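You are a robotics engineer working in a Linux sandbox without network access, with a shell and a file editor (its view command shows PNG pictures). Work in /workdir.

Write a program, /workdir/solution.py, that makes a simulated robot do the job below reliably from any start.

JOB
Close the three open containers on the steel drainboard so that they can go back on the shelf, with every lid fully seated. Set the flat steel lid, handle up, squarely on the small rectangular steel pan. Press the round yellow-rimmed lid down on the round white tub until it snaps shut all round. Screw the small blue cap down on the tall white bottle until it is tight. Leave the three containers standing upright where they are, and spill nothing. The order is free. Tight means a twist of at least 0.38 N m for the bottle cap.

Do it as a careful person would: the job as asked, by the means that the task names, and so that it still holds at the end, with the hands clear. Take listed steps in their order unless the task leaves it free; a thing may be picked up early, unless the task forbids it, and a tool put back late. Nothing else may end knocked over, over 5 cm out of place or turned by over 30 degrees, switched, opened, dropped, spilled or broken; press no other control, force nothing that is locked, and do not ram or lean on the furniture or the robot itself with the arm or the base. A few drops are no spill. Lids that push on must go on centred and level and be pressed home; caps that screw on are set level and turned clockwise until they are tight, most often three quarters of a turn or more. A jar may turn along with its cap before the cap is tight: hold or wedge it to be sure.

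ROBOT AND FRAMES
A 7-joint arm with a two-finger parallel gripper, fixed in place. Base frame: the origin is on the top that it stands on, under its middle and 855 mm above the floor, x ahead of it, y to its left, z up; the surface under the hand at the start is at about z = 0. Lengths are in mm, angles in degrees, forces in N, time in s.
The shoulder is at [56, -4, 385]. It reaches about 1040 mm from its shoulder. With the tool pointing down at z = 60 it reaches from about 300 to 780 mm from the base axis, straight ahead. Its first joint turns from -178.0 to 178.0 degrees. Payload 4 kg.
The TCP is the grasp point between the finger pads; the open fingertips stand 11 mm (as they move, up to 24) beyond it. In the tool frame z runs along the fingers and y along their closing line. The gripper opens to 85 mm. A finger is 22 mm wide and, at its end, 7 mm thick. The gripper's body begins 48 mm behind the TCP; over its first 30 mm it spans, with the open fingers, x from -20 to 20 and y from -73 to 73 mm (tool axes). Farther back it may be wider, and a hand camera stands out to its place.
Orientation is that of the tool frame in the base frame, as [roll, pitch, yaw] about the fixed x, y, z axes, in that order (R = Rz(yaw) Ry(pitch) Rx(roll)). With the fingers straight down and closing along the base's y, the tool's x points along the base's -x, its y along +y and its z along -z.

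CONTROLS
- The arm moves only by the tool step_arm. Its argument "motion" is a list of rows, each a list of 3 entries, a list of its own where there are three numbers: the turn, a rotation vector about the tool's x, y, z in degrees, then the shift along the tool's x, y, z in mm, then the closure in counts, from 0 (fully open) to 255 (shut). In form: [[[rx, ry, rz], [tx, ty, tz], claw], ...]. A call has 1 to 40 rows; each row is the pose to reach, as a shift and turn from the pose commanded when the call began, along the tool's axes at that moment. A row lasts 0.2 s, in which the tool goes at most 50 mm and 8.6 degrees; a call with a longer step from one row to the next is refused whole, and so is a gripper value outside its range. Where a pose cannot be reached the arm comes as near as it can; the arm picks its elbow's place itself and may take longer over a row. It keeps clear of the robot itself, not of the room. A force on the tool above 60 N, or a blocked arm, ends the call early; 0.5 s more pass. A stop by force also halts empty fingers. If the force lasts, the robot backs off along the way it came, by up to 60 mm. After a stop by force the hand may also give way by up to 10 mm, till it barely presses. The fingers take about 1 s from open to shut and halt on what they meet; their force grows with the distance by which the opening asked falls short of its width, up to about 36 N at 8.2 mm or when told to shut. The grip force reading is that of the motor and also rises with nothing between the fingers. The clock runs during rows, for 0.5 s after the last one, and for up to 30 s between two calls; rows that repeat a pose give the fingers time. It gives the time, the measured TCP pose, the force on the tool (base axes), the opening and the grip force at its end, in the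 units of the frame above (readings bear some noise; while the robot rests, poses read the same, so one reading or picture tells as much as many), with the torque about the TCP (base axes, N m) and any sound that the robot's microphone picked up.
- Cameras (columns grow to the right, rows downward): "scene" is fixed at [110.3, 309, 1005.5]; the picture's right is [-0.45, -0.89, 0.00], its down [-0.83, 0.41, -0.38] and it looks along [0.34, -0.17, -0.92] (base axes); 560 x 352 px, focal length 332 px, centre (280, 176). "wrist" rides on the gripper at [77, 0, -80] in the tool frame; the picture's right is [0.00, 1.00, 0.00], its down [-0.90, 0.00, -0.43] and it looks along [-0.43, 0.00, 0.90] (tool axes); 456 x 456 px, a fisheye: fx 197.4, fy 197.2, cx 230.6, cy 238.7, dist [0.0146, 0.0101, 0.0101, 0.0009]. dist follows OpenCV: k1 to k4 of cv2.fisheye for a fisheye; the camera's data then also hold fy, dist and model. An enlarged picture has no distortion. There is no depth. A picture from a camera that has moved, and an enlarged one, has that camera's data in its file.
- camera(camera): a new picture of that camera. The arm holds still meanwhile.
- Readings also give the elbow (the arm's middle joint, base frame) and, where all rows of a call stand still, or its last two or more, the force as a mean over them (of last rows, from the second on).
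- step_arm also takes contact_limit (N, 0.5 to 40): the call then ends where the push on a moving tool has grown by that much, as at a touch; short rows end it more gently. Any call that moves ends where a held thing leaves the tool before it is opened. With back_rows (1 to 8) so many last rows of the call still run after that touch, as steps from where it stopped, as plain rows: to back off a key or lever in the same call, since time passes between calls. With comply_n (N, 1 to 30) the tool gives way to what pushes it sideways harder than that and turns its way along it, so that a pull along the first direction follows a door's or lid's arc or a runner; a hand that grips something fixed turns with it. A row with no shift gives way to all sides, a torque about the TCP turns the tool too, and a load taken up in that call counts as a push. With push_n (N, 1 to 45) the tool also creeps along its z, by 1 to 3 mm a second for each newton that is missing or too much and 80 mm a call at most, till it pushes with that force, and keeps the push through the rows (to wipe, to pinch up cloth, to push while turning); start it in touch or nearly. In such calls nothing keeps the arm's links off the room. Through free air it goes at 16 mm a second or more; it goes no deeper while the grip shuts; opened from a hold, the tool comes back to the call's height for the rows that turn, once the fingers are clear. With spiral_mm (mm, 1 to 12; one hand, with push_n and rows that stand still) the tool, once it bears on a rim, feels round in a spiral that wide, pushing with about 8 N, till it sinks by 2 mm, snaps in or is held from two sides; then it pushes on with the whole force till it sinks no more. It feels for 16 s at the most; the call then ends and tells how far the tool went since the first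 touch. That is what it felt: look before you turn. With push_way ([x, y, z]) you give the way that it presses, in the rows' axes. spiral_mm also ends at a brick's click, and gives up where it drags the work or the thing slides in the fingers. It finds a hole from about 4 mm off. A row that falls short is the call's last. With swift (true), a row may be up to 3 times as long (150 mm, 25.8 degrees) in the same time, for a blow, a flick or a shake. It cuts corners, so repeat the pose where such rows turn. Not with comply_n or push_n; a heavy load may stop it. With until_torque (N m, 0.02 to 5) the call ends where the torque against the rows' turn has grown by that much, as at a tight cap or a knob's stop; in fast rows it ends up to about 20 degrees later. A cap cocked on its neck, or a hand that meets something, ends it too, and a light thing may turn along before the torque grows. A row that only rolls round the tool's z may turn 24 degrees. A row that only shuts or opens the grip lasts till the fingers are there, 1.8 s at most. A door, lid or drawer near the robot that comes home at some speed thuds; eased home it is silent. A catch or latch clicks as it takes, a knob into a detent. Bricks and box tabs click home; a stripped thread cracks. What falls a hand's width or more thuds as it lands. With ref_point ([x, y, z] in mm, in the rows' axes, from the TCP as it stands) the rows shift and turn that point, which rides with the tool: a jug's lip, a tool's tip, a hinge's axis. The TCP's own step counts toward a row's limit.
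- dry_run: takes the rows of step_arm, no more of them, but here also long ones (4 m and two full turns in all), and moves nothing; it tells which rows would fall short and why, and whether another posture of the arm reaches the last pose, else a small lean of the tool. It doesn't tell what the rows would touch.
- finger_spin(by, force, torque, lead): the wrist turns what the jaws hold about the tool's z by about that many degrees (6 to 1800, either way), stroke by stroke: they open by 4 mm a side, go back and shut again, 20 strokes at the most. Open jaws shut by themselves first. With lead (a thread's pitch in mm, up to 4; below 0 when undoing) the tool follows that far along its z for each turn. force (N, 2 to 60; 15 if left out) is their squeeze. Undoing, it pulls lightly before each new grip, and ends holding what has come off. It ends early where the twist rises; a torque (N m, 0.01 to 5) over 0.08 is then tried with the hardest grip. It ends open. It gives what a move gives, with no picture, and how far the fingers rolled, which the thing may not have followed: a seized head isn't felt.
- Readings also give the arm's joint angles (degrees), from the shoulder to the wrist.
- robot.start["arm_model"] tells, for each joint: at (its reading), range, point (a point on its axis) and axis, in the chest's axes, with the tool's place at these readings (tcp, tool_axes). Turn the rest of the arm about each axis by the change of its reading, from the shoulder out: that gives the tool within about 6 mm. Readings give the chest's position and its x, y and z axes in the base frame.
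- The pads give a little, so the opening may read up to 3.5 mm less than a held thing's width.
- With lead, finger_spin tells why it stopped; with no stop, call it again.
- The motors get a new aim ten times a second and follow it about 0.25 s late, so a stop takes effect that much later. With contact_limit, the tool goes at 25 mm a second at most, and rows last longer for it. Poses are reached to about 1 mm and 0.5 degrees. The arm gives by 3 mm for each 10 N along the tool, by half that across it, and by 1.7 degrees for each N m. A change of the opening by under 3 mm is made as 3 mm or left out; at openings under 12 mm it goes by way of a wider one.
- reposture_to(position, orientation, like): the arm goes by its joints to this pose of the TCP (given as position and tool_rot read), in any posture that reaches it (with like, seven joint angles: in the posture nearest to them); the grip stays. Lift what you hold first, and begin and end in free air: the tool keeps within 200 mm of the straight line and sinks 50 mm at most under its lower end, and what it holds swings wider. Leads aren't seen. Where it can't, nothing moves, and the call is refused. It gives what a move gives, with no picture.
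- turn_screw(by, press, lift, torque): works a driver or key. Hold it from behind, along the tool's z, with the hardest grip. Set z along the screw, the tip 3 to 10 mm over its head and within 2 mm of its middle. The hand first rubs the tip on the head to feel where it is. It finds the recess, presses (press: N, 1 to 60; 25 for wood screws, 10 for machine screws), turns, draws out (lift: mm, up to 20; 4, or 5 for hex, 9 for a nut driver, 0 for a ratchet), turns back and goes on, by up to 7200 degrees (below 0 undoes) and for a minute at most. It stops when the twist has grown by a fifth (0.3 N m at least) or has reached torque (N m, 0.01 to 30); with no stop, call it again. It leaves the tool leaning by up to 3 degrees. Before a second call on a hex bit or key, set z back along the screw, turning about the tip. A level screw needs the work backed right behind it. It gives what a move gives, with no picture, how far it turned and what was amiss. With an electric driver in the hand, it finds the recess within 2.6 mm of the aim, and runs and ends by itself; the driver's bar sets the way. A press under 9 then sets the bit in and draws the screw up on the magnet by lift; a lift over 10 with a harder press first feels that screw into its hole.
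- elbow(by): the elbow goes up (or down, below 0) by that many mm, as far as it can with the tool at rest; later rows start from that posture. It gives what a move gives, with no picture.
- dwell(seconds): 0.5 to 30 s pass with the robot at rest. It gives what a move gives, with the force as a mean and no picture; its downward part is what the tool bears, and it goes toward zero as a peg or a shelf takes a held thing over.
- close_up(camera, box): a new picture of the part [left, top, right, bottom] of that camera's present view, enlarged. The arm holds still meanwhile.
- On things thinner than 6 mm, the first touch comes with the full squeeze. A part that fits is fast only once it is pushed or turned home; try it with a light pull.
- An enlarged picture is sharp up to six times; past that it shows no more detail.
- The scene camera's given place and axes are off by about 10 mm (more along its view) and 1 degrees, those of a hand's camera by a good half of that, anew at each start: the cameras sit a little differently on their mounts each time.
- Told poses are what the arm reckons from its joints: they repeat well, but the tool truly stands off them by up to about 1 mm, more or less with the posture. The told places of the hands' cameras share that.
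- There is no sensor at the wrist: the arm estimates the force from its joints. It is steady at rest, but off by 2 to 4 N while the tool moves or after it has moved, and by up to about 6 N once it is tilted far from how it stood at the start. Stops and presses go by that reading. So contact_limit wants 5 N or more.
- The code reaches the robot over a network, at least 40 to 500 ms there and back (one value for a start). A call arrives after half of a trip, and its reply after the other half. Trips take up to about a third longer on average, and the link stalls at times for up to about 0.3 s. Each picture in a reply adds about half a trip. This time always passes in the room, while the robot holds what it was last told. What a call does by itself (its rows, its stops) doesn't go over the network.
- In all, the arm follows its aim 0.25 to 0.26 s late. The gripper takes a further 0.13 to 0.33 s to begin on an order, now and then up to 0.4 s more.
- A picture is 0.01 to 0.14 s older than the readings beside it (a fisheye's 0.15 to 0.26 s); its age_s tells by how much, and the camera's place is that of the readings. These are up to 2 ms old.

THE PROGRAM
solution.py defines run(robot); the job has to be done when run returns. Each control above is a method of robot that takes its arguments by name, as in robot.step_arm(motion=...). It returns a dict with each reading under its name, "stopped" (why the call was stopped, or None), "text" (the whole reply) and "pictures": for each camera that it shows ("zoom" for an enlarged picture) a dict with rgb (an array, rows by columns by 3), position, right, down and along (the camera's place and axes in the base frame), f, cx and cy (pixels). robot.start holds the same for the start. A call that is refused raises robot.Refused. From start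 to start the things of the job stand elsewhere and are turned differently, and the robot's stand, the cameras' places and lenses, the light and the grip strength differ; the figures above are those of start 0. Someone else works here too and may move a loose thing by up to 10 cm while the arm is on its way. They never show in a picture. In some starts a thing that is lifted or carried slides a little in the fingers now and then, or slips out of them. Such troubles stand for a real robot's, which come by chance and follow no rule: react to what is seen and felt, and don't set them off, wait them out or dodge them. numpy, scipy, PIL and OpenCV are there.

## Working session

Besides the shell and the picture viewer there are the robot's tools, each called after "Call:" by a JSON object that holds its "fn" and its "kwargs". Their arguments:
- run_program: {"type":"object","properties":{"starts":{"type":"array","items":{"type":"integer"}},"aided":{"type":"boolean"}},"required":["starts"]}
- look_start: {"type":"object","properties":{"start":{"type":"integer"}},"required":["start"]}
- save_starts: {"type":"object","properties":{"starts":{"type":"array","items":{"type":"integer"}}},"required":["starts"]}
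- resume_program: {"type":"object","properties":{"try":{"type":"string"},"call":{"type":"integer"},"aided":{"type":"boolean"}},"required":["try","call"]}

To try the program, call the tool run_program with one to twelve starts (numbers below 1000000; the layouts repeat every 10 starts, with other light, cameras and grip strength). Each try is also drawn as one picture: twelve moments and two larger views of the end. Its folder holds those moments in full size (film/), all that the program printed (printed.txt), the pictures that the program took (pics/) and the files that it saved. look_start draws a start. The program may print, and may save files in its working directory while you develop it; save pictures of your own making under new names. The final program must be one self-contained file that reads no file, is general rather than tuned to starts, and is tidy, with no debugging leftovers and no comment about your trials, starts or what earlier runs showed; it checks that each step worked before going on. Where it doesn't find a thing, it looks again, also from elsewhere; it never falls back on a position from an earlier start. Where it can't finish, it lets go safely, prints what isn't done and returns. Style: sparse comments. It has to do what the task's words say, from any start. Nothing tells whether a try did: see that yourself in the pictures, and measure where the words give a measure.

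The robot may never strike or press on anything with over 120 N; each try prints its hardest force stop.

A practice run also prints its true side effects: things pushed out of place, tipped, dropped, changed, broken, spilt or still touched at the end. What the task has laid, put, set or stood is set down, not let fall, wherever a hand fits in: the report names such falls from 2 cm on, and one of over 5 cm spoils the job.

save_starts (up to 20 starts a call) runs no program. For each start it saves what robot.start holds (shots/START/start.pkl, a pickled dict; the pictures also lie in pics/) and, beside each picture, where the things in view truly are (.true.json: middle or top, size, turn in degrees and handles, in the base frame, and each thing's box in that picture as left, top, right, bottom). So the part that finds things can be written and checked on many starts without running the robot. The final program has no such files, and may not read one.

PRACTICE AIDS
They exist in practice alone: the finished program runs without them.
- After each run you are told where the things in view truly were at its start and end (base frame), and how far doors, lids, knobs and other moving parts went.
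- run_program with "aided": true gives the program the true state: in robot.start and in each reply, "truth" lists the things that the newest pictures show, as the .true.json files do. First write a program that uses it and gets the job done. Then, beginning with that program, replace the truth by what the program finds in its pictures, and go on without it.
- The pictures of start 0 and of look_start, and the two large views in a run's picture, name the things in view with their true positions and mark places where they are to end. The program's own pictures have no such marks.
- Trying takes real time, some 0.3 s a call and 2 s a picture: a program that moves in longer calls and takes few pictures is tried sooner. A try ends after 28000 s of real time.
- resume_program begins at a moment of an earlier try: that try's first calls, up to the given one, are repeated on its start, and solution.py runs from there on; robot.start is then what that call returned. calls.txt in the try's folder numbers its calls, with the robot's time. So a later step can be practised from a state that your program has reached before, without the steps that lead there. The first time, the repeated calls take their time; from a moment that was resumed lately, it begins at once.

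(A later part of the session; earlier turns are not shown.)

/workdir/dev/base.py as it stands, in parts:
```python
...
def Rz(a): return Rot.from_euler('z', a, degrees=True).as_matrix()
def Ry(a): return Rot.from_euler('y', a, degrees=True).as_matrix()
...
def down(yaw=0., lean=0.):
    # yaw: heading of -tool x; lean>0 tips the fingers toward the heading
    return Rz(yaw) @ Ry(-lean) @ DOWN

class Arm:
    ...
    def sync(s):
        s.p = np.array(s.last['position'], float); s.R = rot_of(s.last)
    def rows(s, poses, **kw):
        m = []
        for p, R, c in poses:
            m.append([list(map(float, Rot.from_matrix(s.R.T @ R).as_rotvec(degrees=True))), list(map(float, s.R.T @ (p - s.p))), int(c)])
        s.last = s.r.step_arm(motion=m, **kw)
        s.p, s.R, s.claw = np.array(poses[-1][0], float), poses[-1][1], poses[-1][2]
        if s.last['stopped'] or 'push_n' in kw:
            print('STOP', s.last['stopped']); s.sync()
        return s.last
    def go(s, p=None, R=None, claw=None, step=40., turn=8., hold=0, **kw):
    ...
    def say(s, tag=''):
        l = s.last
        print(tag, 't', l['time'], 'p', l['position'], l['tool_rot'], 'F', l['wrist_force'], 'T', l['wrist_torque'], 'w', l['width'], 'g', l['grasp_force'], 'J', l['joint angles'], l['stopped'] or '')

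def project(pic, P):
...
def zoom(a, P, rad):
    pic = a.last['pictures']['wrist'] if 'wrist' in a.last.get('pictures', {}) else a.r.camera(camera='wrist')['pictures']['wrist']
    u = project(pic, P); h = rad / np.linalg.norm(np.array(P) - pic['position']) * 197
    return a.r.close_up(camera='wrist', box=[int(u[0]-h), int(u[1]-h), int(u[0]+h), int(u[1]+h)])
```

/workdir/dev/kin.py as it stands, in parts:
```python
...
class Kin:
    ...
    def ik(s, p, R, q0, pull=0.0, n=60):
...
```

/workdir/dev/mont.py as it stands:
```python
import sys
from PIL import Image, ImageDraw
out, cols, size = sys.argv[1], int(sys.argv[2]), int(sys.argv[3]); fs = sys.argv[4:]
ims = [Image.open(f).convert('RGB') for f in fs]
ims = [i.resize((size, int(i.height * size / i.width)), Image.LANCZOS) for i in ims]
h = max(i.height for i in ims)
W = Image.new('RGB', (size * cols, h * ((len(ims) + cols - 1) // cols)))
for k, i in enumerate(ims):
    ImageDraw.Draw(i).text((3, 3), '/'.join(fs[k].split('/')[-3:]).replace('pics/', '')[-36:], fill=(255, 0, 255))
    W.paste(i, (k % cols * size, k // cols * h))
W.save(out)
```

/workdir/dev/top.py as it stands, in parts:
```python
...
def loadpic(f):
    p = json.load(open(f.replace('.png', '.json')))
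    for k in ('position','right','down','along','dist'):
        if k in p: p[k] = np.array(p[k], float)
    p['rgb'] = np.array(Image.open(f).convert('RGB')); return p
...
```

View /tmp/m.png

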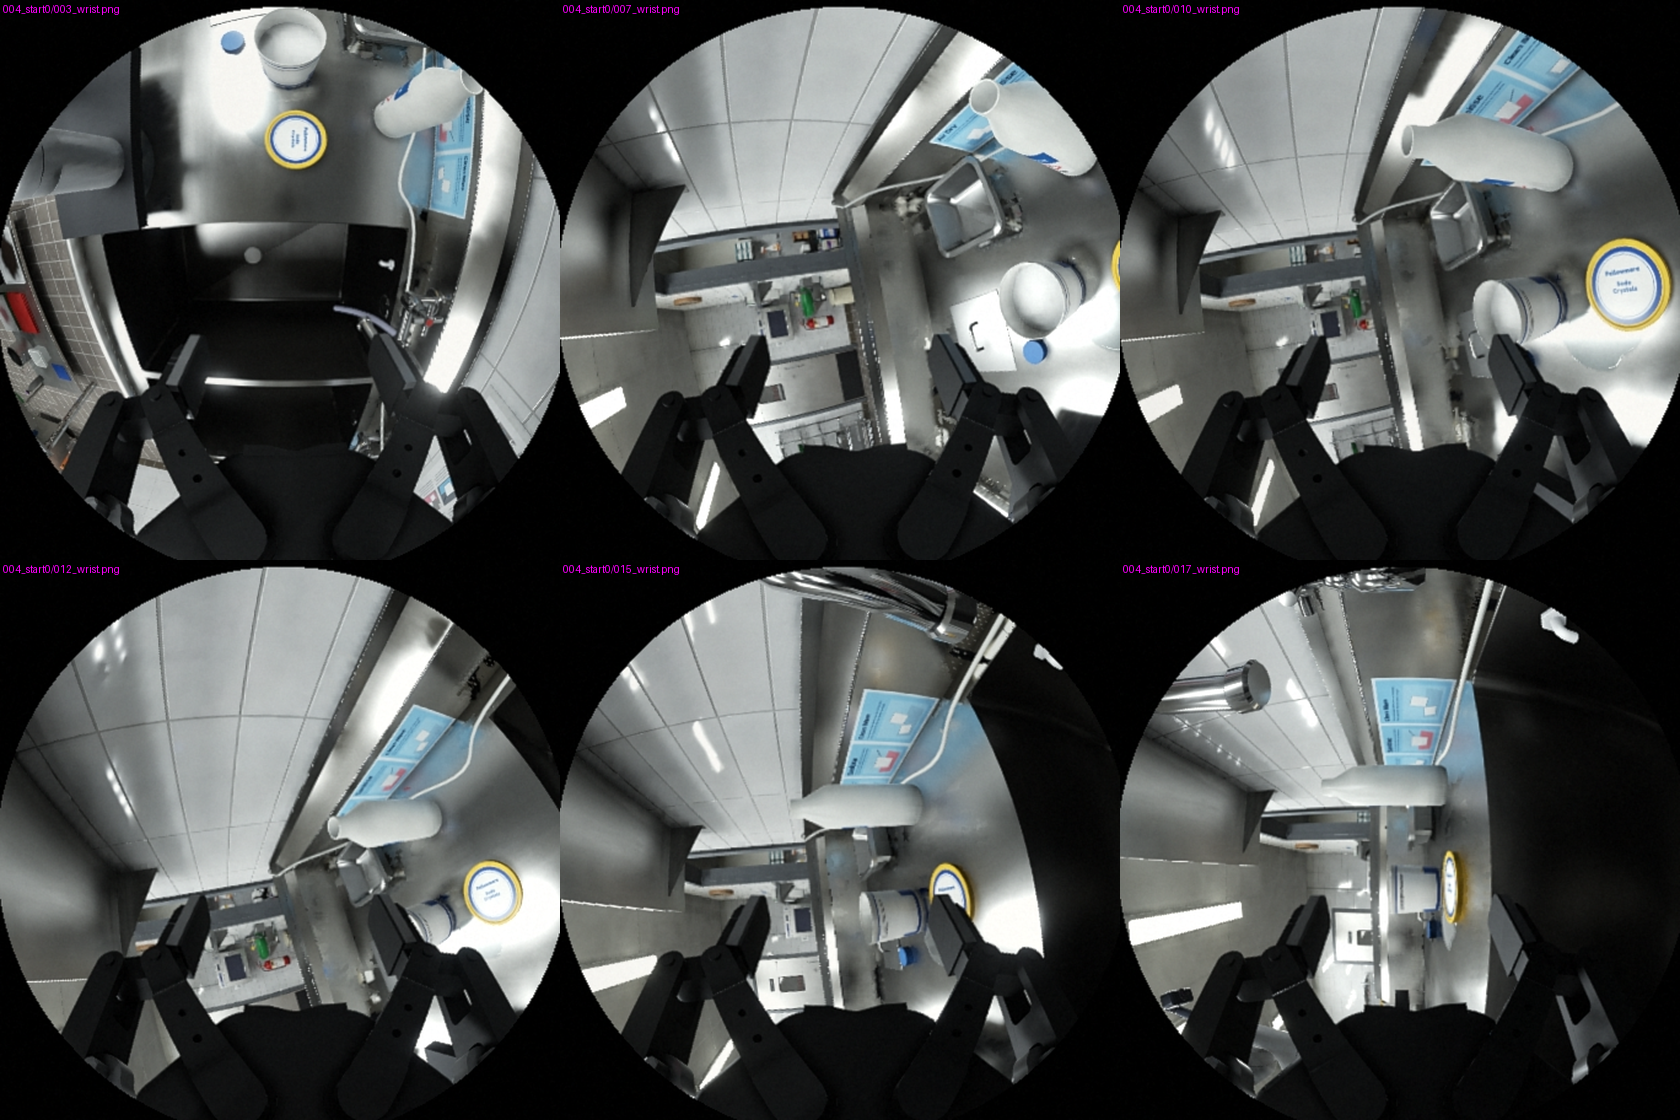

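View /tmp/m2.png

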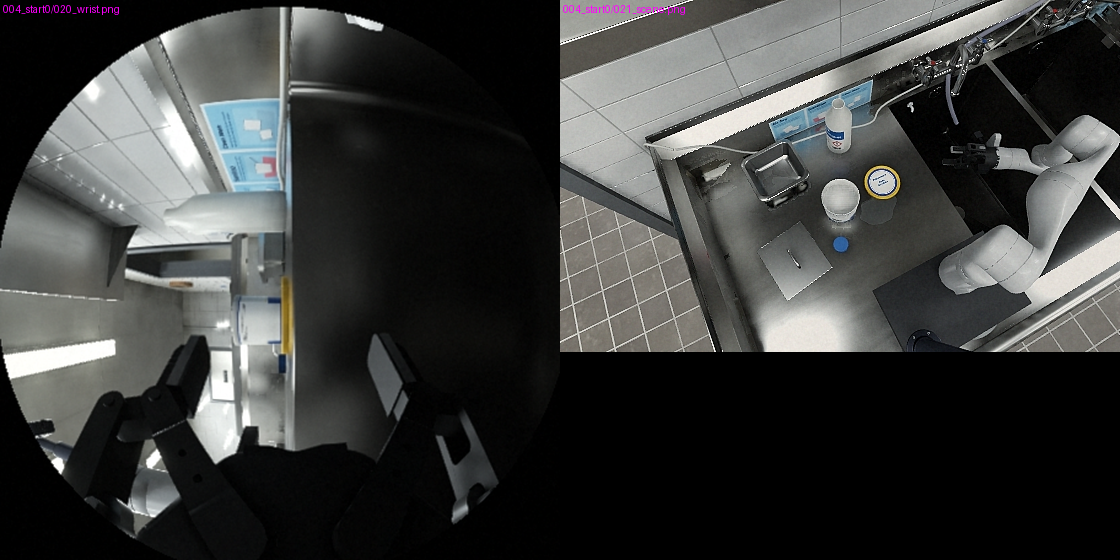

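```bash
cd /workdir; cat > /tmp/t.py <<'EOF'
import sys; sys.path.insert(0,'/workdir/dev')
from top import *
from scipy.optimize import least_squares
np.set_printoptions(precision=0, suppress=True)
P = {n: loadpic(f'runs/004_start0/pics/{n:03d}_wrist.png') for n in (3,7,10,12,15,17,20)}
P[21] = loadpic('runs/004_start0/pics/021_scene.png')
def tri(name, obs, x0=(600,300,300)):
    f = lambda X: np.concatenate([project(P[n], X) - np.array(u)*(456/560 if n!=21 else 1) for n,u in obs.items()])
    r = least_squares(f, x0); print(name, r.x, np.abs(r.fun).max().round(1))
tri('bracket low', {7:(126,186),10:(106,211),12:(155,311),15:(142,264),17:(153,231),20:(136,226)})
tri('bracket tip', {7:(73,305),10:(60,324),15:(124,340),17:(138,302),20:(108,290)})
tri('shelf front corner', {7:(94,332),10:(84,345),20:(123,298)})
tri('corner', {7:(276,203),10:(236,218),12:(272,308),15:(245,276),21:(88,143)})
tri('poster tl', {12:(416,145),15:(304,130),17:(251,118),20:(200,103),21:(311,80)})
tri('poster bl', {12:(456,165),15:(380,137),17:(335,121),20:(280,98)})
tri('hose end', {3:(335,308),21:(397,125)},(500,-300,100))
tri('spout end', {3:(362,322),17:(133,126),15:(392,60)},(500,-300,100))
def ray(n,u,z=None,x=None):
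    k=456/560 if n!=21 else 1
    r = least_squares(lambda v: project(P[n],[v[0],v[1],z] if z is not None else [x,v[0],v[1]])-np.array(u)*k,(400,0)); return r.x
print('sink corners', ray(3,(407,226),0), ray(3,(103,233),0), ray(3,(250,222),0), ray(3,(290,380),0), ray(21,(340,103),0))
print('left upstand foot', ray(21,(150,250),0), ray(21,(185,340),0))
EOF
python3 /tmp/t.py
```

```text
bracket low [742. 475. 584.] 4.0
bracket tip [488. 528. 731.] 9.3
shelf front corner [432. 628. 745.] 6.3
corner [718. 584. 210.] 1.9
poster tl [694. -98. 122.] 0.8
poster bl [690. -98.   6.] 4.0
hose end [ 549. -461. -212.] 1.2
spout end [ 514. -279.  151.] 1.9
sink corners [ 643. -142.] [ -49. -146.] [ 313. -146.] [ 400. -568.] [ 639. -199.]
left upstand foot [442. 580.] [165. 571.]
```

```bash
cd /workdir; cat >> dev/base.py <<'EOF'

def horiz(az, side, pitch=0):
    z = Rz(az) @ Ry(pitch) @ [1, 0, 0]; y = Rz(az) @ Ry(pitch) @ [0, 0, side]; return np.c_[np.cross(y, z), y, z]
def repo(a, K, p, R, q0):
    q, e = K.ik(np.array(p, float), R, q0, pull=0.3)
    a.last = a.r.reposture_to(position=list(map(float, p)), orientation=list(map(float, Rot.from_matrix(R).as_euler('xyz', degrees=True))), like=list(map(float, q)))
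    a.sync(); a.say('repo')
def counts(w): return int(np.clip(round(255 * (1 - w / 85.)), 0, 255))
def truth(a, cam='wrist'):
    r = a.r.camera(camera=cam)
    return {t['name']: t for t in r['truth']}
def tell(a, names, cam='wrist'):
    T = truth(a, cam)
    print('   TRUTH', [(n, T[n]['centre'], T[n].get('yaw'), T[n].get('tilt')) for n in names if n in T]); return T
def extra(r):
    return [l for l in r['text'].split('\n') if l.split(':')[0] not in ('time','position','tool_rot','wrist_force','wrist_torque','width','grasp_force','joint angles','elbow','chest position','chest axes',"joints allow a turn about the tool's z of")]
EOF
sed -i "s/l\['stopped'\] or '')/extra(l))/; s/print('STOP', s.last\['stopped'\]); s.sync()/s.sync()/" dev/base.py
cat > dev/e4.py <<'EOF'
def run(robot):
    a = Arm(robot); K = Kin(robot.start)
    T = {t['name']: t for t in robot.start['truth']}
    C = np.array(T['bottle cap']['centre']); B = np.array(T['pot detergent bottle']['centre'])
    N = ['bottle cap', 'pot detergent bottle']
    a.go([330, 150, 300])
    az = np.degrees(np.arctan2(C[1], C[0] - 60))
    repo(a, K, [C[0], C[1], 250], down(az - 90), [az, 20, 0, 100, 0, 60, 90])
    a.go([C[0], C[1], 80], claw=counts(65)); a.say()
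    a.go([C[0], C[1], 25], step=10, hold=1); a.say()
    a.go(claw=255, hold=2); a.say('grip')
    a.go([C[0], C[1], 300]); a.say('lift')
    tell(a, N); zoom(a, a.p + [0, 0, -10], 45)
    az = np.degrees(np.arctan2(B[1], B[0] - 60))
    a.go([B[0], B[1], 290], down(az - 35), hold=2); a.say('over')
    tell(a, N); zoom(a, a.p + [0, 0, -25], 45)
    a.go([B[0], B[1], 270], hold=2); a.say('near')
    a.go([B[0], B[1], 235], step=2, contact_limit=6); a.say('touch')
    tell(a, N); zoom(a, a.p + [0, 0, -25], 45)
    a.go(hold=6, push_n=15); a.say('push')
    for k in range(9):
        a.go(R=a.R @ Rz(30), turn=8, push_n=20, until_torque=0.5); a.say(f'turn {k}')
        if k % 2 == 0 or a.last['stopped']: tell(a, N)
        if a.last['stopped']: break
    zoom(a, a.p + [0, 0, -25], 45)
EOF
cat dev/base.py dev/kin.py dev/e4.py > solution.py
```

```text
(no output)
```

Call:
{"fn": "run_program", "kwargs": {"starts": [0], "aided": true}}

```text
start 0: the program ran to its end; ended at 39 s after 35 calls; force stops 0; side effects: detergent bottle/cap is still touched; picture: runs/005_start0/film.png
truly, at the start (base frame, mm): steel pan lid middle [305.0, 373.0, 18.0], turned -171.0 degrees; sixth size steel pan middle [574.0, 312.0, 33.0], turned -85.0 degrees; soda crystals tub middle [386.0, 177.0, 54.0], turned 112.0 degrees; pot detergent bottle middle [591.0, 80.0, 119.0], turned -173.0 degrees; lid middle [400.0, 19.0, 5.0], turned -90.0 degrees; bottle cap middle [280.0, 230.0, 9.0], turned -90.0 degrees
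truly, at the end (base frame, mm): steel pan lid middle [305.0, 373.0, 18.0], turned -171.0 degrees; sixth size steel pan middle [574.0, 312.0, 33.0], turned -85.0 degrees; soda crystals tub middle [478.0, 156.0, 54.0], turned 110.0 degrees; pot detergent bottle middle [593.0, 78.0, 119.0], turned 173.0 degrees; bottle cap middle [593.0, 78.0, 232.0], turned 14.0 degrees; lid middle [400.0, 19.0, 5.0], turned -90.0 degrees; left mixer hot tap middle [635.0, -280.0, 158.0], turned to 0.0 degrees (shut 0.0, open 120.0); left swing spout middle [573.0, -332.0, 201.0], turned to -38.0 degrees (shut -70.0, open 70.0)
truly, parts that move: left mixer hot tap turns from 0 (shut) to 120 (open) degrees: 0 at the start, 0 to 0 on the way, 0 at the end; left swing spout turns from -70 (shut) to 70 (open) degrees: -38 at the start, -38 to -38 on the way, -38 at the end
13: the force on the tool changed by as much as was asked; the commanded pose now lies on the row's line, as far along as the tool got"]
   TRUTH [('bottle cap', [590.0, 77.0, 235.0], -76.0, 0), ('pot detergent bottle', [590.0, 77.0, 119.0], -171.0, 0)]
push t 23.4 p [590.9, 78.2, 250.2] [-179.9, -0.2, 153.0] F [-3.2, -0.8, 18.5] T [-0.03, 0.43, -0.1] w 44.5 g 34.4 J [7.7, 38.8, -0.9, 80.4, 0.6, 61.0, 144.3] ['mean force: [-3.2, 0.19, 13.2]']
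turn 0 t 24.9 p [591.1, 78.3, 249.9] [180.0, -0.1, 123.2] F [-3.2, -0.5, 19.7] T [-0.26, 0.3, 0.01] w 44.5 g 34.0 J [11.6, 38.6, 5.9, 80.8, -4.3, 60.9, 118.3] []
   TRUTH [('bottle cap', [592.0, 78.0, 235.0], -106.0, 0), ('pot detergent bottle', [591.0, 78.0, 119.0], -171.0, 0)]
turn 1 t 26.6 p [591.1, 78.2, 249.3] [179.9, -0.1, 93.3] F [-3.4, 2.7, 21.1] T [-0.39, 0.54, 0.05] w 44.5 g 34.7 J [15.6, 38.8, 12.9, 81.2, -9.3, 61.0, 92.3] []
turn 2 t 28.0 p [591.0, 78.2, 248.9] [179.8, -0.2, 63.3] F [-3.4, -0.3, 20.4] T [-0.07, 0.11, -0.01] w 44.5 g 34.4 J [19.6, 39.2, 19.9, 81.6, -14.3, 61.4, 66.2] []
   TRUTH [('bottle cap', [591.0, 78.0, 234.0], -166.0, 0), ('pot detergent bottle', [591.0, 78.0, 119.0], -172.0, 0)]
turn 3 t 29.6 p [590.9, 78.1, 248.9] [179.8, -0.3, 33.3] F [-4.7, 0.7, 19.5] T [-0.24, 0.14, -0.04] w 44.5 g 34.2 J [23.6, 40.0, 26.8, 82.0, -19.1, 62.2, 39.9] []
turn 4 t 31.0 p [591.9, 77.8, 248.5] [179.8, -0.2, 3.5] F [-3.9, 1.3, 20.4] T [-0.37, 0.15, -0.14] w 44.5 g 34.4 J [27.3, 41.5, 33.7, 81.7, -23.9, 63.9, 13.8] []
   TRUTH [('bottle cap', [592.0, 78.0, 234.0], 134.0, 0), ('pot detergent bottle', [591.0, 78.0, 119.0], -172.0, 0)]
turn 5 t 33.0 p [591.8, 77.9, 248.1] [179.9, -0.1, -26.6] F [-4.4, 0.5, 19.7] T [-0.2, 0.07, -0.01] w 44.5 g 33.7 J [30.7, 43.1, 40.4, 81.7, -28.9, 65.8, -12.7] []
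turn 6 t 34.4 p [591.2, 78.1, 248.0] [180.0, -0.2, -56.6] F [-3.1, 1.1, 19.3] T [-0.09, 0.34, 0.0] w 44.5 g 33.7 J [33.9, 44.9, 46.9, 82.1, -33.7, 67.6, -39.1] []
   TRUTH [('bottle cap', [591.0, 78.0, 233.0], 74.0, 0), ('pot detergent bottle', [591.0, 78.0, 119.0], -173.0, 0)]
turn 7 t 35.9 p [590.9, 78.3, 247.6] [-180.0, -0.1, -86.5] F [-4.5, 0.5, 21.3] T [-0.08, 0.12, 0.05] w 44.5 g 34.0 J [36.6, 47.0, 53.2, 82.2, -38.4, 70.0, -65.6] []
turn 8 t 37.7 p [592.7, 77.7, 247.3] [-179.9, 0.2, -116.5] F [-3.1, 1.5, 21.3] T [-0.25, 0.02, 0.25] w 44.5 g 34.3 J [38.6, 49.4, 59.0, 82.1, -43.1, 72.6, -92.3] []
   TRUTH [('bottle cap', [593.0, 78.0, 232.0], 14.0, 0), ('pot detergent bottle', [593.0, 78.0, 119.0], 173.0, 0)]
```

```bash
cd /workdir; d=$(ls -d runs/* | tail -1); cut -c1-420 $d/printed.txt | head -24; python3 dev/mont.py /tmp/m.png 4 400 $d/pics/*zoom.png
```

```text
repo t 5.2 p [280.0, 230.0, 250.4] [-180.0, 0.1, 136.6] F [2.4, -0.1, 1.4] T [0.3, 0.31, -0.22] w 85.1 g 0.1 J [41.1, 14.9, -6.0, 122.7, 2.4, 42.5, 87.9] []
 t 6.9 p [279.2, 230.0, 79.8] [-179.9, 0.1, 136.1] F [0.4, 0.3, 0.4] T [0.1, 0.09, -0.22] w 65.2 g 0.0 J [45.1, 41.3, -1.6, 131.2, 8.3, 7.7, 81.6] []
 t 8.9 p [279.7, 230.3, 24.5] [-180.0, 0.1, 136.1] F [1.4, 1.7, 1.3] T [-0.15, 0.16, -0.12] w 65.2 g 0.0 J [46.5, 51.2, 0.4, 130.5, 9.0, -1.7, 80.8] []
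grip t 10.7 p [279.6, 230.1, 24.5] [-179.9, 0.1, 136.1] F [1.5, 1.6, 1.4] T [-0.14, 0.18, -0.11] w 44.5 g 34.5 J [46.5, 51.2, 0.4, 130.5, 9.1, -1.7, 80.8] ['mean force: [1.44, 1.67, 1.36]']
lift t 12.9 p [279.7, 229.5, 299.7] [-179.9, 0.1, 136.1] F [1.5, 0.0, 0.7] T [0.06, 0.14, -0.31] w 44.5 g 34.2 J [40.3, 9.6, -6.7, 117.9, 1.5, 52.7, 88.4] []
   TRUTH [('bottle cap', [280.0, 229.0, 285.0], -93.0, 0), ('pot detergent bottle', [591.0, 80.0, 119.0], -173.0, 0)]
over t 16.1 p [590.4, 77.7, 288.9] [180.0, 0.3, 153.0] F [1.2, 1.2, 0.8] T [-0.16, 0.15, -0.21] w 44.5 g 34.5 J [7.3, 36.1, -1.8, 77.8, 1.4, 66.0, 143.8] ['mean force: [1.13, 0.41, 1.33]']
   TRUTH [('bottle cap', [591.0, 77.0, 274.0], -76.0, 0), ('pot detergent bottle', [591.0, 80.0, 119.0], -173.0, 0)]
near t 17.8 p [589.9, 78.2, 269.2] [-180.0, -0.2, 153.0] F [0.1, 0.0, 1.8] T [-0.01, -0.23, -0.23] w 44.5 g 34.4 J [7.9, 37.4, -0.5, 79.1, 0.2, 63.7, 144.6] ['mean force: [0.42, 0.46, 1.27]']
touch t 21.0 p [590.0, 77.8, 250.2] [-179.9, -0.2, 153.1] F [-1.1, 0.3, 2.3] T [-0.08, -0.16, -0.13] w 44.5 g 34.5 J [7.7, 38.6, -0.8, 80.7, 0.5, 60.9, 144.5] ["stopped in row 13: the force on the tool changed by as much as was asked; the commanded pose now lies on the row's line, as far along as the tool got"]
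   TRUTH [('bottle cap', [590.0, 77.0, 235.0], -76.0, 0), ('pot detergent bottle', [590.0, 77.0, 119.0], -171.0, 0)]
push t 23.4 p [590.9, 78.2, 250.2] [-179.9, -0.2, 153.0] F [-3.2, -0.8, 18.5] T [-0.03, 0.43, -0.1] w 44.5 g 34.4 J [7.7, 38.8, -0.9, 80.4, 0.6, 61.0, 144.3] ['mean force: [-3.2, 0.19, 13.2]']
turn 0 t 24.9 p [591.1, 78.3, 249.9] [180.0, -0.1, 123.2] F [-3.2, -0.5, 19.7] T [-0.26, 0.3, 0.01] w 44.5 g 34.0 J [11.6, 38.6, 5.9, 80.8, -4.3, 60.9, 118.3] []
   TRUTH [('bottle cap', [592.0, 78.0, 235.0], -106.0, 0), ('pot detergent bottle', [591.0, 78.0, 119.0], -171.0, 0)]
turn 1 t 26.6 p [591.1, 78.2, 249.3] [179.9, -0.1, 93.3] F [-3.4, 2.7, 21.1] T [-0.39, 0.54, 0.05] w 44.5 g 34.7 J [15.6, 38.8, 12.9, 81.2, -9.3, 61.0, 92.3] []
turn 2 t 28.0 p [591.0, 78.2, 248.9] [179.8, -0.2, 63.3] F [-3.4, -0.3, 20.4] T [-0.07, 0.11, -0.01] w 44.5 g 34.4 J [19.6, 39.2, 19.9, 81.6, -14.3, 61.4, 66.2] []
   TRUTH [('bottle cap', [591.0, 78.0, 234.0], -166.0, 0), ('pot detergent bottle', [591.0, 78.0, 119.0], -172.0, 0)]
turn 3 t 29.6 p [590.9, 78.1, 248.9] [179.8, -0.3, 33.3] F [-4.7, 0.7, 19.5] T [-0.24, 0.14, -0.04] w 44.5 g 34.2 J [23.6, 40.0, 26.8, 82.0, -19.1, 62.2, 39.9] []
turn 4 t 31.0 p [591.9, 77.8, 248.5] [179.8, -0.2, 3.5] F [-3.9, 1.3, 20.4] T [-0.37, 0.15, -0.14] w 44.5 g 34.4 J [27.3, 41.5, 33.7, 81.7, -23.9, 63.9, 13.8] []
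   TRUTH [('bottle cap', [592.0, 78.0, 234.0], 134.0, 0), ('pot detergent bottle', [591.0, 78.0, 119.0], -172.0, 0)]
turn 5 t 33.0 p [591.8, 77.9, 248.1] [179.9, -0.1, -26.6] F [-4.4, 0.5, 19.7] T [-0.2, 0.07, -0.01] w 44.5 g 33.7 J [30.7, 43.1, 40.4, 81.7, -28.9, 65.8, -12.7] []
turn 6 t 34.4 p [591.2, 78.1, 248.0] [180.0, -0.2, -56.6] F [-3.1, 1.1, 19.3] T [-0.09, 0.34, 0.0] w 44.5 g 33.7 J [33.9, 44.9, 46.9, 82.1, -33.7, 67.6, -39.1] []
   TRUTH [('bottle cap', [591.0, 78.0, 233.0], 74.0, 0), ('pot detergent bottle', [591.0, 78.0, 119.0], -173.0, 0)]
turn 7 t 35.9 p [590.9, 78.3, 247.6] [-180.0, -0.1, -86.5] F [-4.5, 0.5, 21.3] T [-0.08, 0.12, 0.05] w 44.5 g 34.0 J [36.6, 47.0, 53.2, 82.2, -38.4, 70.0, -65.6] []
```

View /tmp/m.png

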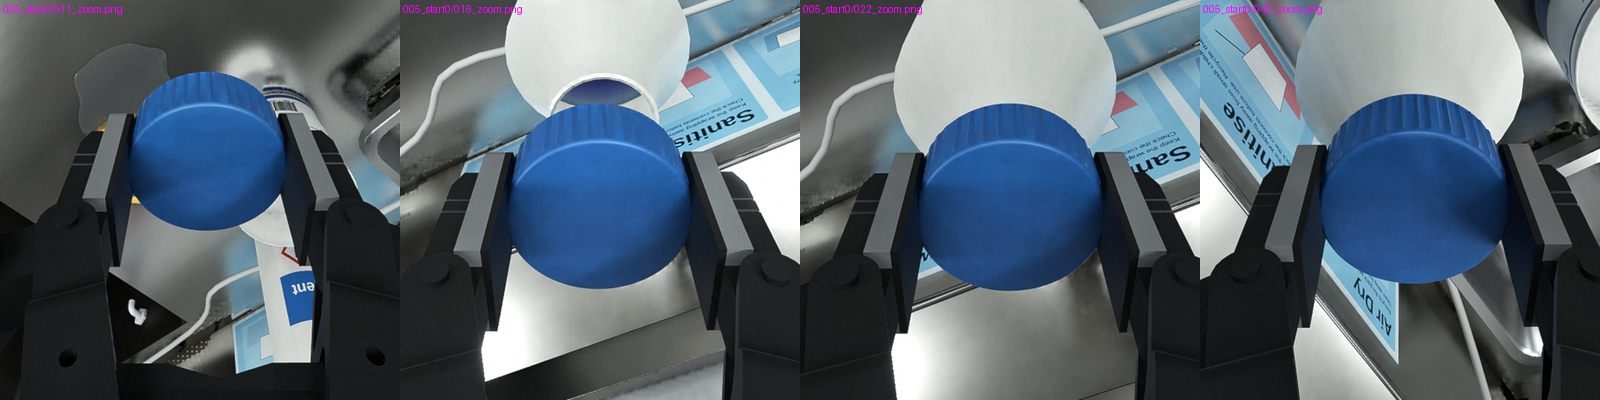

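```bash
cd /workdir; tail -8 runs/005_start0/calls.txt; cat > dev/e5.py <<'EOF'
def run(robot):
    a = Arm(robot); a.claw = 255
    N = ['bottle cap', 'pot detergent bottle']
    def rep(tag):
        l = a.last; T = truth(a); rel = (T[N[0]]['yaw'] - T[N[1]]['yaw']) % 360
        tz = [robot.dwell(seconds=0.5)['wrist_torque'][2] for _ in range(3)]
        print(tag, l['position'], l['tool_rot'][2], 'F', l['wrist_force'], 'Tz', l['wrist_torque'][2], tz, 'rel', rel, 'bot', T[N[1]]['yaw'], 'cap', T[N[0]]['yaw'], T[N[0]]['centre'], extra(l))
    a.go(hold=8, push_n=42); rep('push')
    for k in range(14):
        a.go(R=a.R @ Rz(4), turn=2, push_n=42); rep(f'turn {k}')
    a.go(a.p + [0, 0, 1], claw=counts(70), hold=4); rep('open')
    a.go(a.p + [0, 0, 40]); rep('up')
EOF
cat dev/base.py dev/kin.py dev/e5.py > solution.py
```

```text
28 33.0 s step_arm
29 34.4 s step_arm
30 34.5 s camera
31 35.9 s step_arm
32 37.7 s step_arm
33 38.0 s camera
34 38.1 s camera
35 38.5 s close_up
```

Call:
{"fn": "resume_program", "kwargs": {"try": "005_start0", "call": 31, "aided": true}}

```text
start 0: the program ran to its end; ended at 115 s after 85 calls; force stops 0; side effects: none; picture: runs/006_start0/film.png
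truly, at the start (base frame, mm): steel pan lid middle [305.0, 373.0, 18.0], turned -171.0 degrees; sixth size steel pan middle [574.0, 312.0, 33.0], turned -85.0 degrees; soda crystals tub middle [386.0, 177.0, 54.0], turned 112.0 degrees; pot detergent bottle middle [591.0, 80.0, 119.0], turned -173.0 degrees; lid middle [400.0, 19.0, 5.0], turned -90.0 degrees; bottle cap middle [280.0, 230.0, 9.0], turned -90.0 degrees
truly, at the end (base frame, mm): steel pan lid middle [305.0, 373.0, 18.0], turned -171.0 degrees; sixth size steel pan middle [574.0, 312.0, 33.0], turned -85.0 degrees; soda crystals tub middle [478.0, 156.0, 54.0], turned 110.0 degrees; pot detergent bottle middle [598.0, 78.0, 119.0], turned 157.0 degrees; bottle cap middle [598.0, 78.0, 232.0], turned -10.0 degrees; lid middle [400.0, 19.0, 5.0], turned -90.0 degrees; left mixer hot tap middle [635.0, -280.0, 158.0], turned to 0.0 degrees (shut 0.0, open 120.0); left swing spout middle [573.0, -332.0, 201.0], turned to -38.0 degrees (shut -70.0, open 70.0)
truly, parts that move: left mixer hot tap turns from 0 (shut) to 120 (open) degrees: 0 at the start, 0 to 0 on the way, 0 at the end; left swing spout turns from -70 (shut) to 70 (open) degrees: -38 at the start, -38 to -38 on the way, -38 at the end
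push [591.7, 78.3, 247.4] -86.5 F [-8.8, 1.4, 42.7] Tz -0.05 [-0.06, -0.02, -0.05] rel 217.0 bot -173.0 cap 44.0 [592.0, 78.0, 233.0] ['mean force: [-8.18, 1.42, 39.29]']
turn 0 [592.9, 78.7, 247.0] -90.7 F [-6.8, 1.1, 42.2] Tz 0.21 [0.14, 0.15, 0.15] rel 212.0 bot -173.0 cap 39.0 [593.0, 79.0, 233.0] []
turn 1 [592.5, 78.8, 246.6] -94.4 F [-8.3, 1.8, 41.3] Tz 0.19 [0.13, 0.09, 0.11] rel 209.0 bot -174.0 cap 35.0 [593.0, 79.0, 232.0] []
turn 2 [593.2, 79.9, 246.5] -98.3 F [-7.2, 2.9, 42.3] Tz 0.31 [0.26, 0.26, 0.25] rel 208.0 bot -177.0 cap 31.0 [593.0, 80.0, 232.0] []
turn 3 [593.4, 80.8, 246.0] -102.3 F [-6.8, 3.5, 42.4] Tz 0.26 [0.24, 0.24, 0.22] rel 206.0 bot -179.0 cap 27.0 [594.0, 81.0, 232.0] []
turn 4 [593.8, 80.9, 245.6] -105.9 F [-7.2, 4.4, 42.1] Tz 0.34 [0.24, 0.22, 0.18] rel 202.0 bot -179.0 cap 23.0 [594.0, 81.0, 232.0] []
turn 5 [594.9, 81.2, 245.3] -109.7 F [-3.9, 4.7, 39.9] Tz 0.31 [0.26, 0.21, 0.18] rel 202.0 bot 178.0 cap 20.0 [595.0, 82.0, 232.0] []
turn 6 [595.6, 80.7, 244.9] -113.8 F [-2.0, 4.7, 40.8] Tz 0.44 [0.37, 0.33, 0.3] rel 199.0 bot 177.0 cap 16.0 [596.0, 81.0, 232.0] []
turn 7 [596.3, 80.4, 244.6] -117.7 F [-0.1, 3.7, 40.7] Tz 0.42 [0.46, 0.38, 0.36] rel 197.0 bot 175.0 cap 12.0 [597.0, 81.0, 232.0] []
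turn 8 [597.0, 79.4, 244.2] -121.5 F [0.8, 4.0, 42.4] Tz 0.47 [0.4, 0.37, 0.38] rel 196.0 bot 172.0 cap 8.0 [598.0, 80.0, 232.0] []
turn 9 [597.0, 78.8, 243.8] -125.6 F [0.1, 3.3, 41.3] Tz 0.58 [0.46, 0.38, 0.35] rel 194.0 bot 170.0 cap 4.0 [598.0, 79.0, 232.0] []
turn 10 [597.2, 78.3, 243.4] -129.5 F [3.1, 0.7, 41.1] Tz 0.5 [0.38, 0.29, 0.21] rel 195.0 bot 166.0 cap 1.0 [598.0, 79.0, 232.0] []
turn 11 [596.8, 77.9, 243.1] -133.6 F [0.5, 0.0, 39.7] Tz 0.46 [0.37, 0.33, 0.29] rel 193.0 bot 164.0 cap -3.0 [597.0, 78.0, 232.0] []
turn 12 [596.9, 78.1, 242.9] -137.6 F [0.2, 3.2, 42.4] Tz 0.47 [0.36, 0.29, 0.26] rel 194.0 bot 160.0 cap -6.0 [598.0, 78.0, 232.0] []
turn 13 [597.1, 78.2, 242.6] -141.5 F [0.0, 1.3, 43.0] Tz 0.43 [0.29, 0.23, 0.18] rel 193.0 bot 157.0 cap -10.0 [598.0, 78.0, 232.0] []
open [590.4, 78.3, 218.1] -142.7 F [0.7, 1.1, 2.9] Tz -0.03 [-0.03, -0.04, -0.04] rel 193.0 bot 157.0 cap -10.0 [598.0, 78.0, 232.0] ['mean force: [1.07, 0.96, 3.48]']
up [591.2, 78.5, 258.5] -142.6 F [-0.5, 0.7, 1.0] Tz -0.29 [-0.26, -0.27, -0.26] rel 193.0 bot 157.0 cap -10.0 [598.0, 78.0, 232.0] []
```

```bash
cd /workdir
cat > dev/e6.py <<'EOF'
def run(robot):
    a = Arm(robot); K = Kin(robot.start)
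    T = {t['name']: t for t in robot.start['truth']}
    N = ['lid', 'soda crystals tub']
    L = np.array(T['lid']['centre'])
    a.go([380, 20, 300])
    repo(a, K, [L[0], L[1], 250], down(-85), [0, 20, 0, 100, 0, 60, 90])
    L = np.array(tell(a, N)['lid']['centre'])
    a.go([L[0], L[1] + 8, 50], down(-90), claw=counts(30), hold=2); a.say()
    a.go([L[0], L[1] + 8, 25], step=2, contact_limit=5); a.say('touch')
    a.go(hold=4, push_n=8); a.say('push')
    a.go(a.p + [370 - L[0], -126 - L[1], 0], step=12, push_n=8); a.say('slid')
    a.go(a.p + [0, 0, 15], step=5)
    a.go(a.p + [0, 0, 100], hold=2); a.sync()
    L = np.array(tell(a, N)['lid']['centre']); zoom(a, L, 90)
    a.go([370, -150, 250]); a.say()
    R = horiz(60, -1); z = R[:, 2]
    repo(a, K, [370, -200, 250], R, [-70, 60, 0, 100, 120, -90, -100])
    G = L - z * (59 - 14 + 24.4); G[2] = 5.5
    a.go(G - z * 45 + [0, 0, 80], claw=counts(40)); a.go(G - z * 45, step=15, hold=2); a.say('pre')
    tell(a, N)
    a.go(G, step=6, hold=2, contact_limit=8); a.say('at'); tell(a, N)
    a.go(claw=255, hold=2); a.say('grip'); tell(a, N)
    a.go(G + [0, 0, 30], step=6); tell(a, N)
    a.go(G + [0, 0, 160], step=25, hold=2); a.say('up'); T = tell(a, N); zoom(a, a.p + z * 60, 90)
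    robot.camera(camera='scene')
EOF
cat dev/base.py dev/kin.py dev/e6.py > solution.py
```

```text
(no output)
```

Call:
{"fn": "run_program", "kwargs": {"starts": [0], "aided": true}}

```text
start 0: the program ran to its end; ended at 46 s after 28 calls; force stops 0; side effects: none; picture: runs/007_start0/film.png
truly, at the start (base frame, mm): steel pan lid middle [305.0, 373.0, 18.0], turned -171.0 degrees; sixth size steel pan middle [574.0, 312.0, 33.0], turned -85.0 degrees; soda crystals tub middle [386.0, 177.0, 54.0], turned 112.0 degrees; pot detergent bottle middle [591.0, 80.0, 119.0], turned -173.0 degrees; lid middle [400.0, 19.0, 5.0], turned -90.0 degrees; bottle cap middle [280.0, 230.0, 9.0], turned -90.0 degrees
truly, at the end (base frame, mm): steel pan lid middle [305.0, 373.0, 18.0], turned -171.0 degrees; sixth size steel pan middle [574.0, 312.0, 33.0], turned -85.0 degrees; soda crystals tub middle [386.0, 177.0, 54.0], turned 112.0 degrees; pot detergent bottle middle [591.0, 80.0, 119.0], turned -173.0 degrees; lid middle [383.0, -89.0, 5.0], turned -88.0 degrees; left swing spout middle [573.0, -332.0, 201.0], turned to -38.0 degrees (shut -70.0, open 70.0); left mixer hot tap middle [635.0, -280.0, 158.0], turned to 0.0 degrees (shut 0.0, open 120.0); bottle cap middle [280.0, 230.0, 9.0], turned -90.0 degrees; left mixer cold tap middle [635.0, -480.0, 158.0], turned to 0.0 degrees (shut 0.0, open 120.0)
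truly, parts that move: left swing spout turns from -70 (shut) to 70 (open) degrees: -38 at the start, -38 to -38 on the way, -38 at the end; left mixer hot tap turns from 0 (shut) to 120 (open) degrees: 0 at the start, 0 to 0 on the way, 0 at the end; left mixer cold tap turns from 0 (shut) to 120 (open) degrees: 0 at the start, 0 to 0 on the way, 0 at the end
ch t 10.3 p [400.3, 27.0, 32.9] [-179.9, 0.0, 89.9] F [0.3, 0.7, 3.3] T [-0.06, 0.09, -0.16] w 30.1 g 0.0 J [3.9, 49.9, -0.6, 126.4, 6.1, 3.8, 79.6] ["stopped in row 11: the force on the tool changed by as much as was asked; the commanded pose now lies on the row's line, as far along as the tool got"]
push t 11.9 p [400.6, 27.1, 32.7] [-179.9, 0.0, 89.9] F [-0.9, 0.0, 6.7] T [0.07, -0.05, -0.2] w 30.4 g 0.3 J [3.9, 49.9, -0.6, 126.4, 6.1, 3.8, 79.6] ['mean force: [-0.77, -0.02, 6.66]']
slid t 15.1 p [370.6, -117.8, 32.8] [-180.0, -0.2, 90.0] F [-0.4, 4.8, 10.1] T [0.07, -0.16, -0.12] w 30.4 g 0.2 J [-22.0, 49.8, -1.2, 128.1, 20.0, 2.4, 91.1] []
   TRUTH [('lid', [383.0, -89.0, 5.0], -88.0, 0), ('soda crystals tub', [386.0, 177.0, 54.0], 112.0, 0)]
 t 19.5 p [369.3, -149.9, 249.8] [180.0, -0.1, 90.0] F [-0.1, 1.4, 2.3] T [0.09, -0.1, -0.08] w 30.1 g 0.1 J [-42.9, 19.1, -21.2, 118.2, 9.6, 44.4, 105.9] []
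repo t 33.2 p [370.5, -200.7, 249.6] [-89.9, -0.1, -29.8] F [0.8, 4.3, -0.8] T [0.11, 0.21, -0.61] w 30.1 g 0.0 J [-80.0, 68.9, -13.3, 92.4, 136.3, -95.4, -112.1] []
pre t 37.0 p [324.5, -187.2, 5.7] [-89.9, -0.1, -29.8] F [0.8, 2.0, 2.4] T [-0.26, 0.36, -0.26] w 40.0 g 0.2 J [-80.9, 100.1, -7.2, 70.2, 142.6, -93.4, -101.4] ['mean force: [0.87, 2.39, 2.12]']
   TRUTH [('lid', [383.0, -89.0, 5.0], -88.0, 0), ('soda crystals tub', [386.0, 177.0, 54.0], 112.0, 0)]
at t 39.1 p [335.7, -170.2, 6.4] [-90.1, -0.1, -29.8] F [-0.2, 0.3, 0.6] T [0.01, 0.32, -0.53] w 40.0 g 0.1 J [-79.5, 99.6, -7.5, 73.5, 141.4, -90.6, -100.0] ["stopped in row 6: the force on the tool changed by as much as was asked; the commanded pose now lies on the row's line, as far along as the tool got"]
   TRUTH [('lid', [383.0, -89.0, 5.0], -88.0, 0), ('soda crystals tub', [386.0, 177.0, 54.0], 112.0, 0)]
grip t 41.0 p [334.9, -169.0, 6.1] [-89.9, 0.0, -29.8] F [0.2, 3.0, 0.3] T [0.25, 0.15, -0.64] w 0.0 g 26.5 J [-79.6, 99.7, -7.5, 73.5, 141.4, -90.7, -99.9] ['mean force: [0.21, 1.42, -0.44]']
   TRUTH [('lid', [383.0, -89.0, 5.0], -88.0, 0), ('soda crystals tub', [386.0, 177.0, 54.0], 112.0, 0)]
   TRUTH [('lid', [383.0, -89.0, 5.0], -88.0, 0), ('soda crystals tub', [386.0, 177.0, 54.0], 112.0, 0)]
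up t 45.6 p [348.4, -148.8, 165.4] [-90.0, -0.1, -29.8] F [0.9, 2.4, -1.2] T [0.1, 0.08, -0.39] w 0.0 g 26.8 J [-79.2, 78.0, -9.8, 97.4, 138.0, -87.0, -100.2] ['mean force: [0.82, 2.61, -0.6]']
   TRUTH [('lid', [383.0, -89.0, 5.0], -88.0, 0), ('soda crystals tub', [386.0, 177.0, 54.0], 112.0, 0)]
```

```bash
cd /workdir; d=$(ls -d runs/* | tail -1); tail -3 $d/calls.txt; python3 dev/mont.py /tmp/m.png 4 400 $(ls $d/pics/*.png | tail -n +4)
```

```text
26 46.0 s camera
27 46.1 s close_up
28 46.3 s camera
```

View /tmp/m.png

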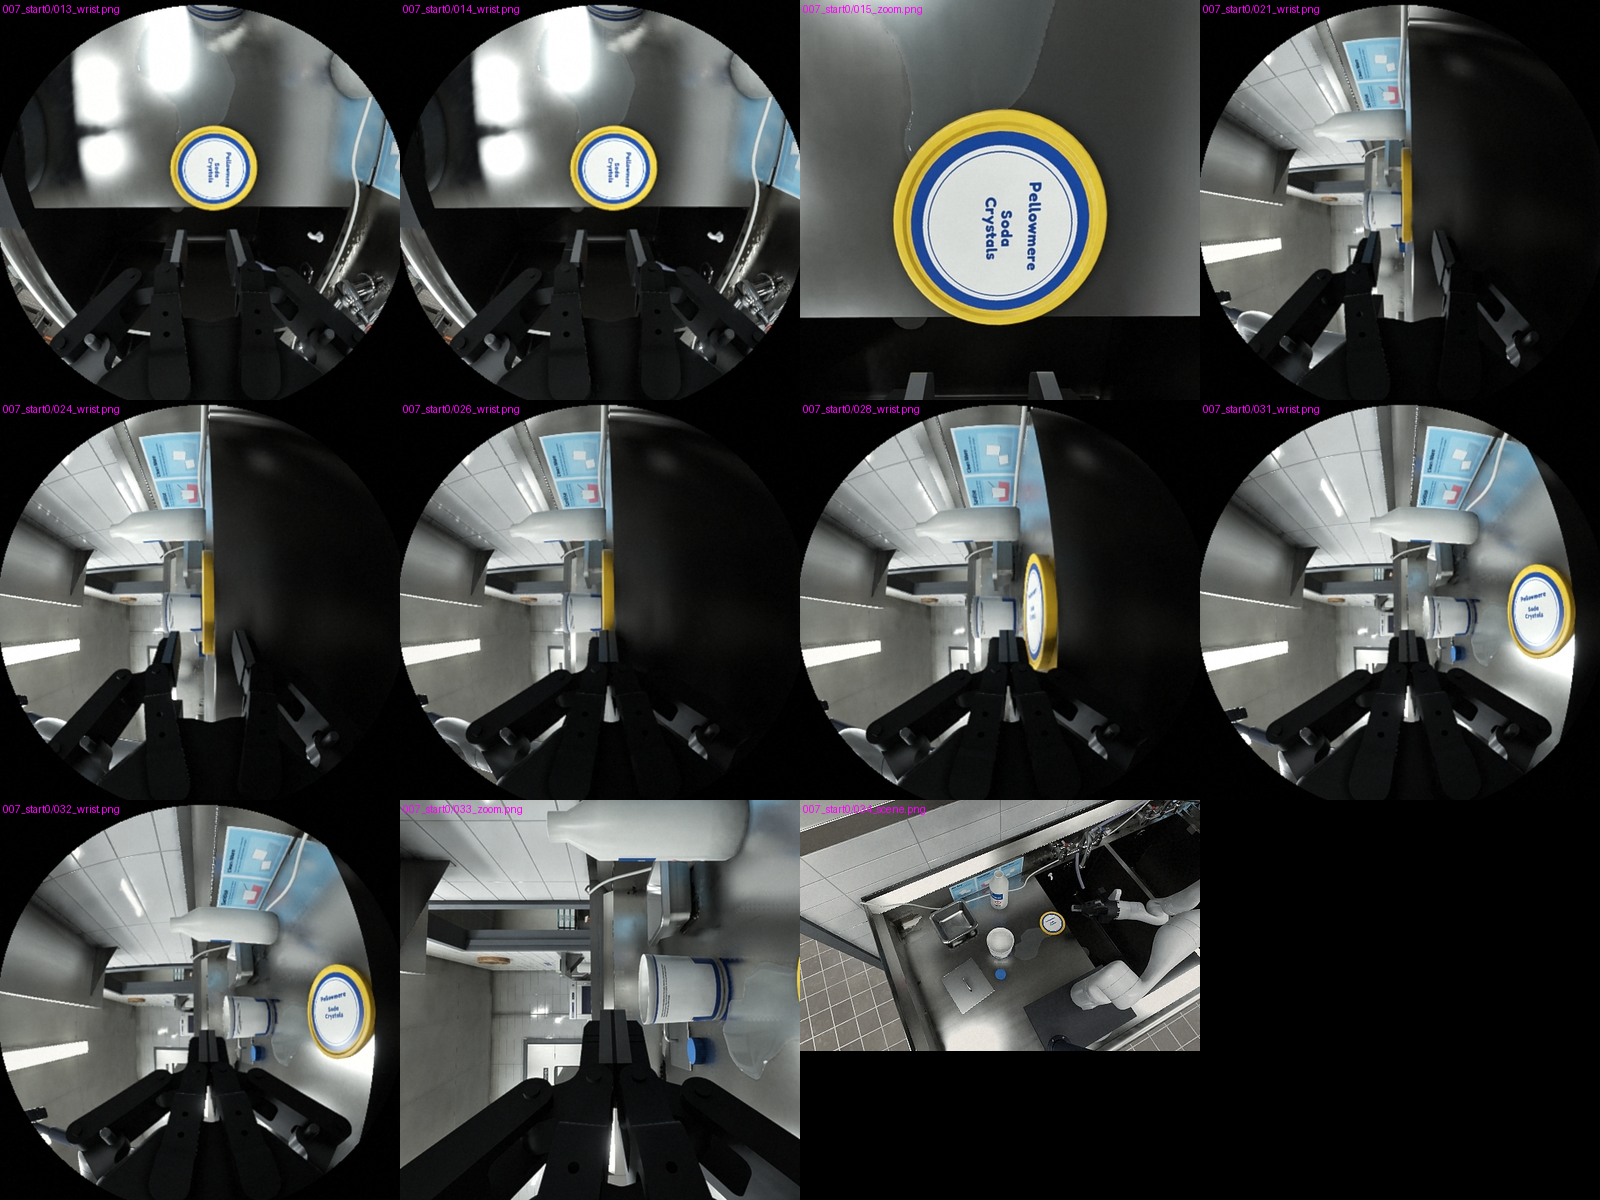

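```bash
cd /workdir; cat > dev/e7.py <<'EOF'
def run(robot):
    a = Arm(robot); K = Kin(robot.start)
    T = {t['name']: t for t in robot.start['truth']}
    N = ['lid']
    L = np.array(T['lid']['centre'])
    a.go([380, 20, 300])
    repo(a, K, [L[0], L[1], 250], down(-85), [0, 20, 0, 100, 0, 60, 90])
    sgn = -1
    for w, push, step in [(30, 8, 12), (30, 8, 4), (30, 15, 12), (30, 15, 4), (0, 8, 6), (30, 4, 6), (60, 12, 6), (30, 0, 6)]:
        L = np.array(truth(a)['lid']['centre'])
        a.go([L[0], L[1], 45], down(-90), claw=counts(w), hold=2)
        a.go([L[0], L[1], 20], step=2, contact_limit=5)
        kw = dict(push_n=push) if push else {}
        if push: a.go(hold=4, **kw)
        else: a.go(a.p - [0, 0, 5])
        p0 = np.array(a.last['position']); out = []
        for k in range(2):
            a.go(a.p + [0, sgn * 40, 0], step=step, **kw)
            out.append((np.round(np.array(a.last['position']) - p0, 1).tolist(), (np.array(truth(a)['lid']['centre']) - L)[:2].tolist(), a.last['wrist_force']))
        print(w, push, step, out)
        a.go(a.p + [0, 0, 15], step=5); a.go(a.p + [0, 0, 30], hold=2); a.sync(); sgn = -sgn
EOF
cat dev/base.py dev/kin.py dev/e7.py > solution.py
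```

```text
(no output)
```

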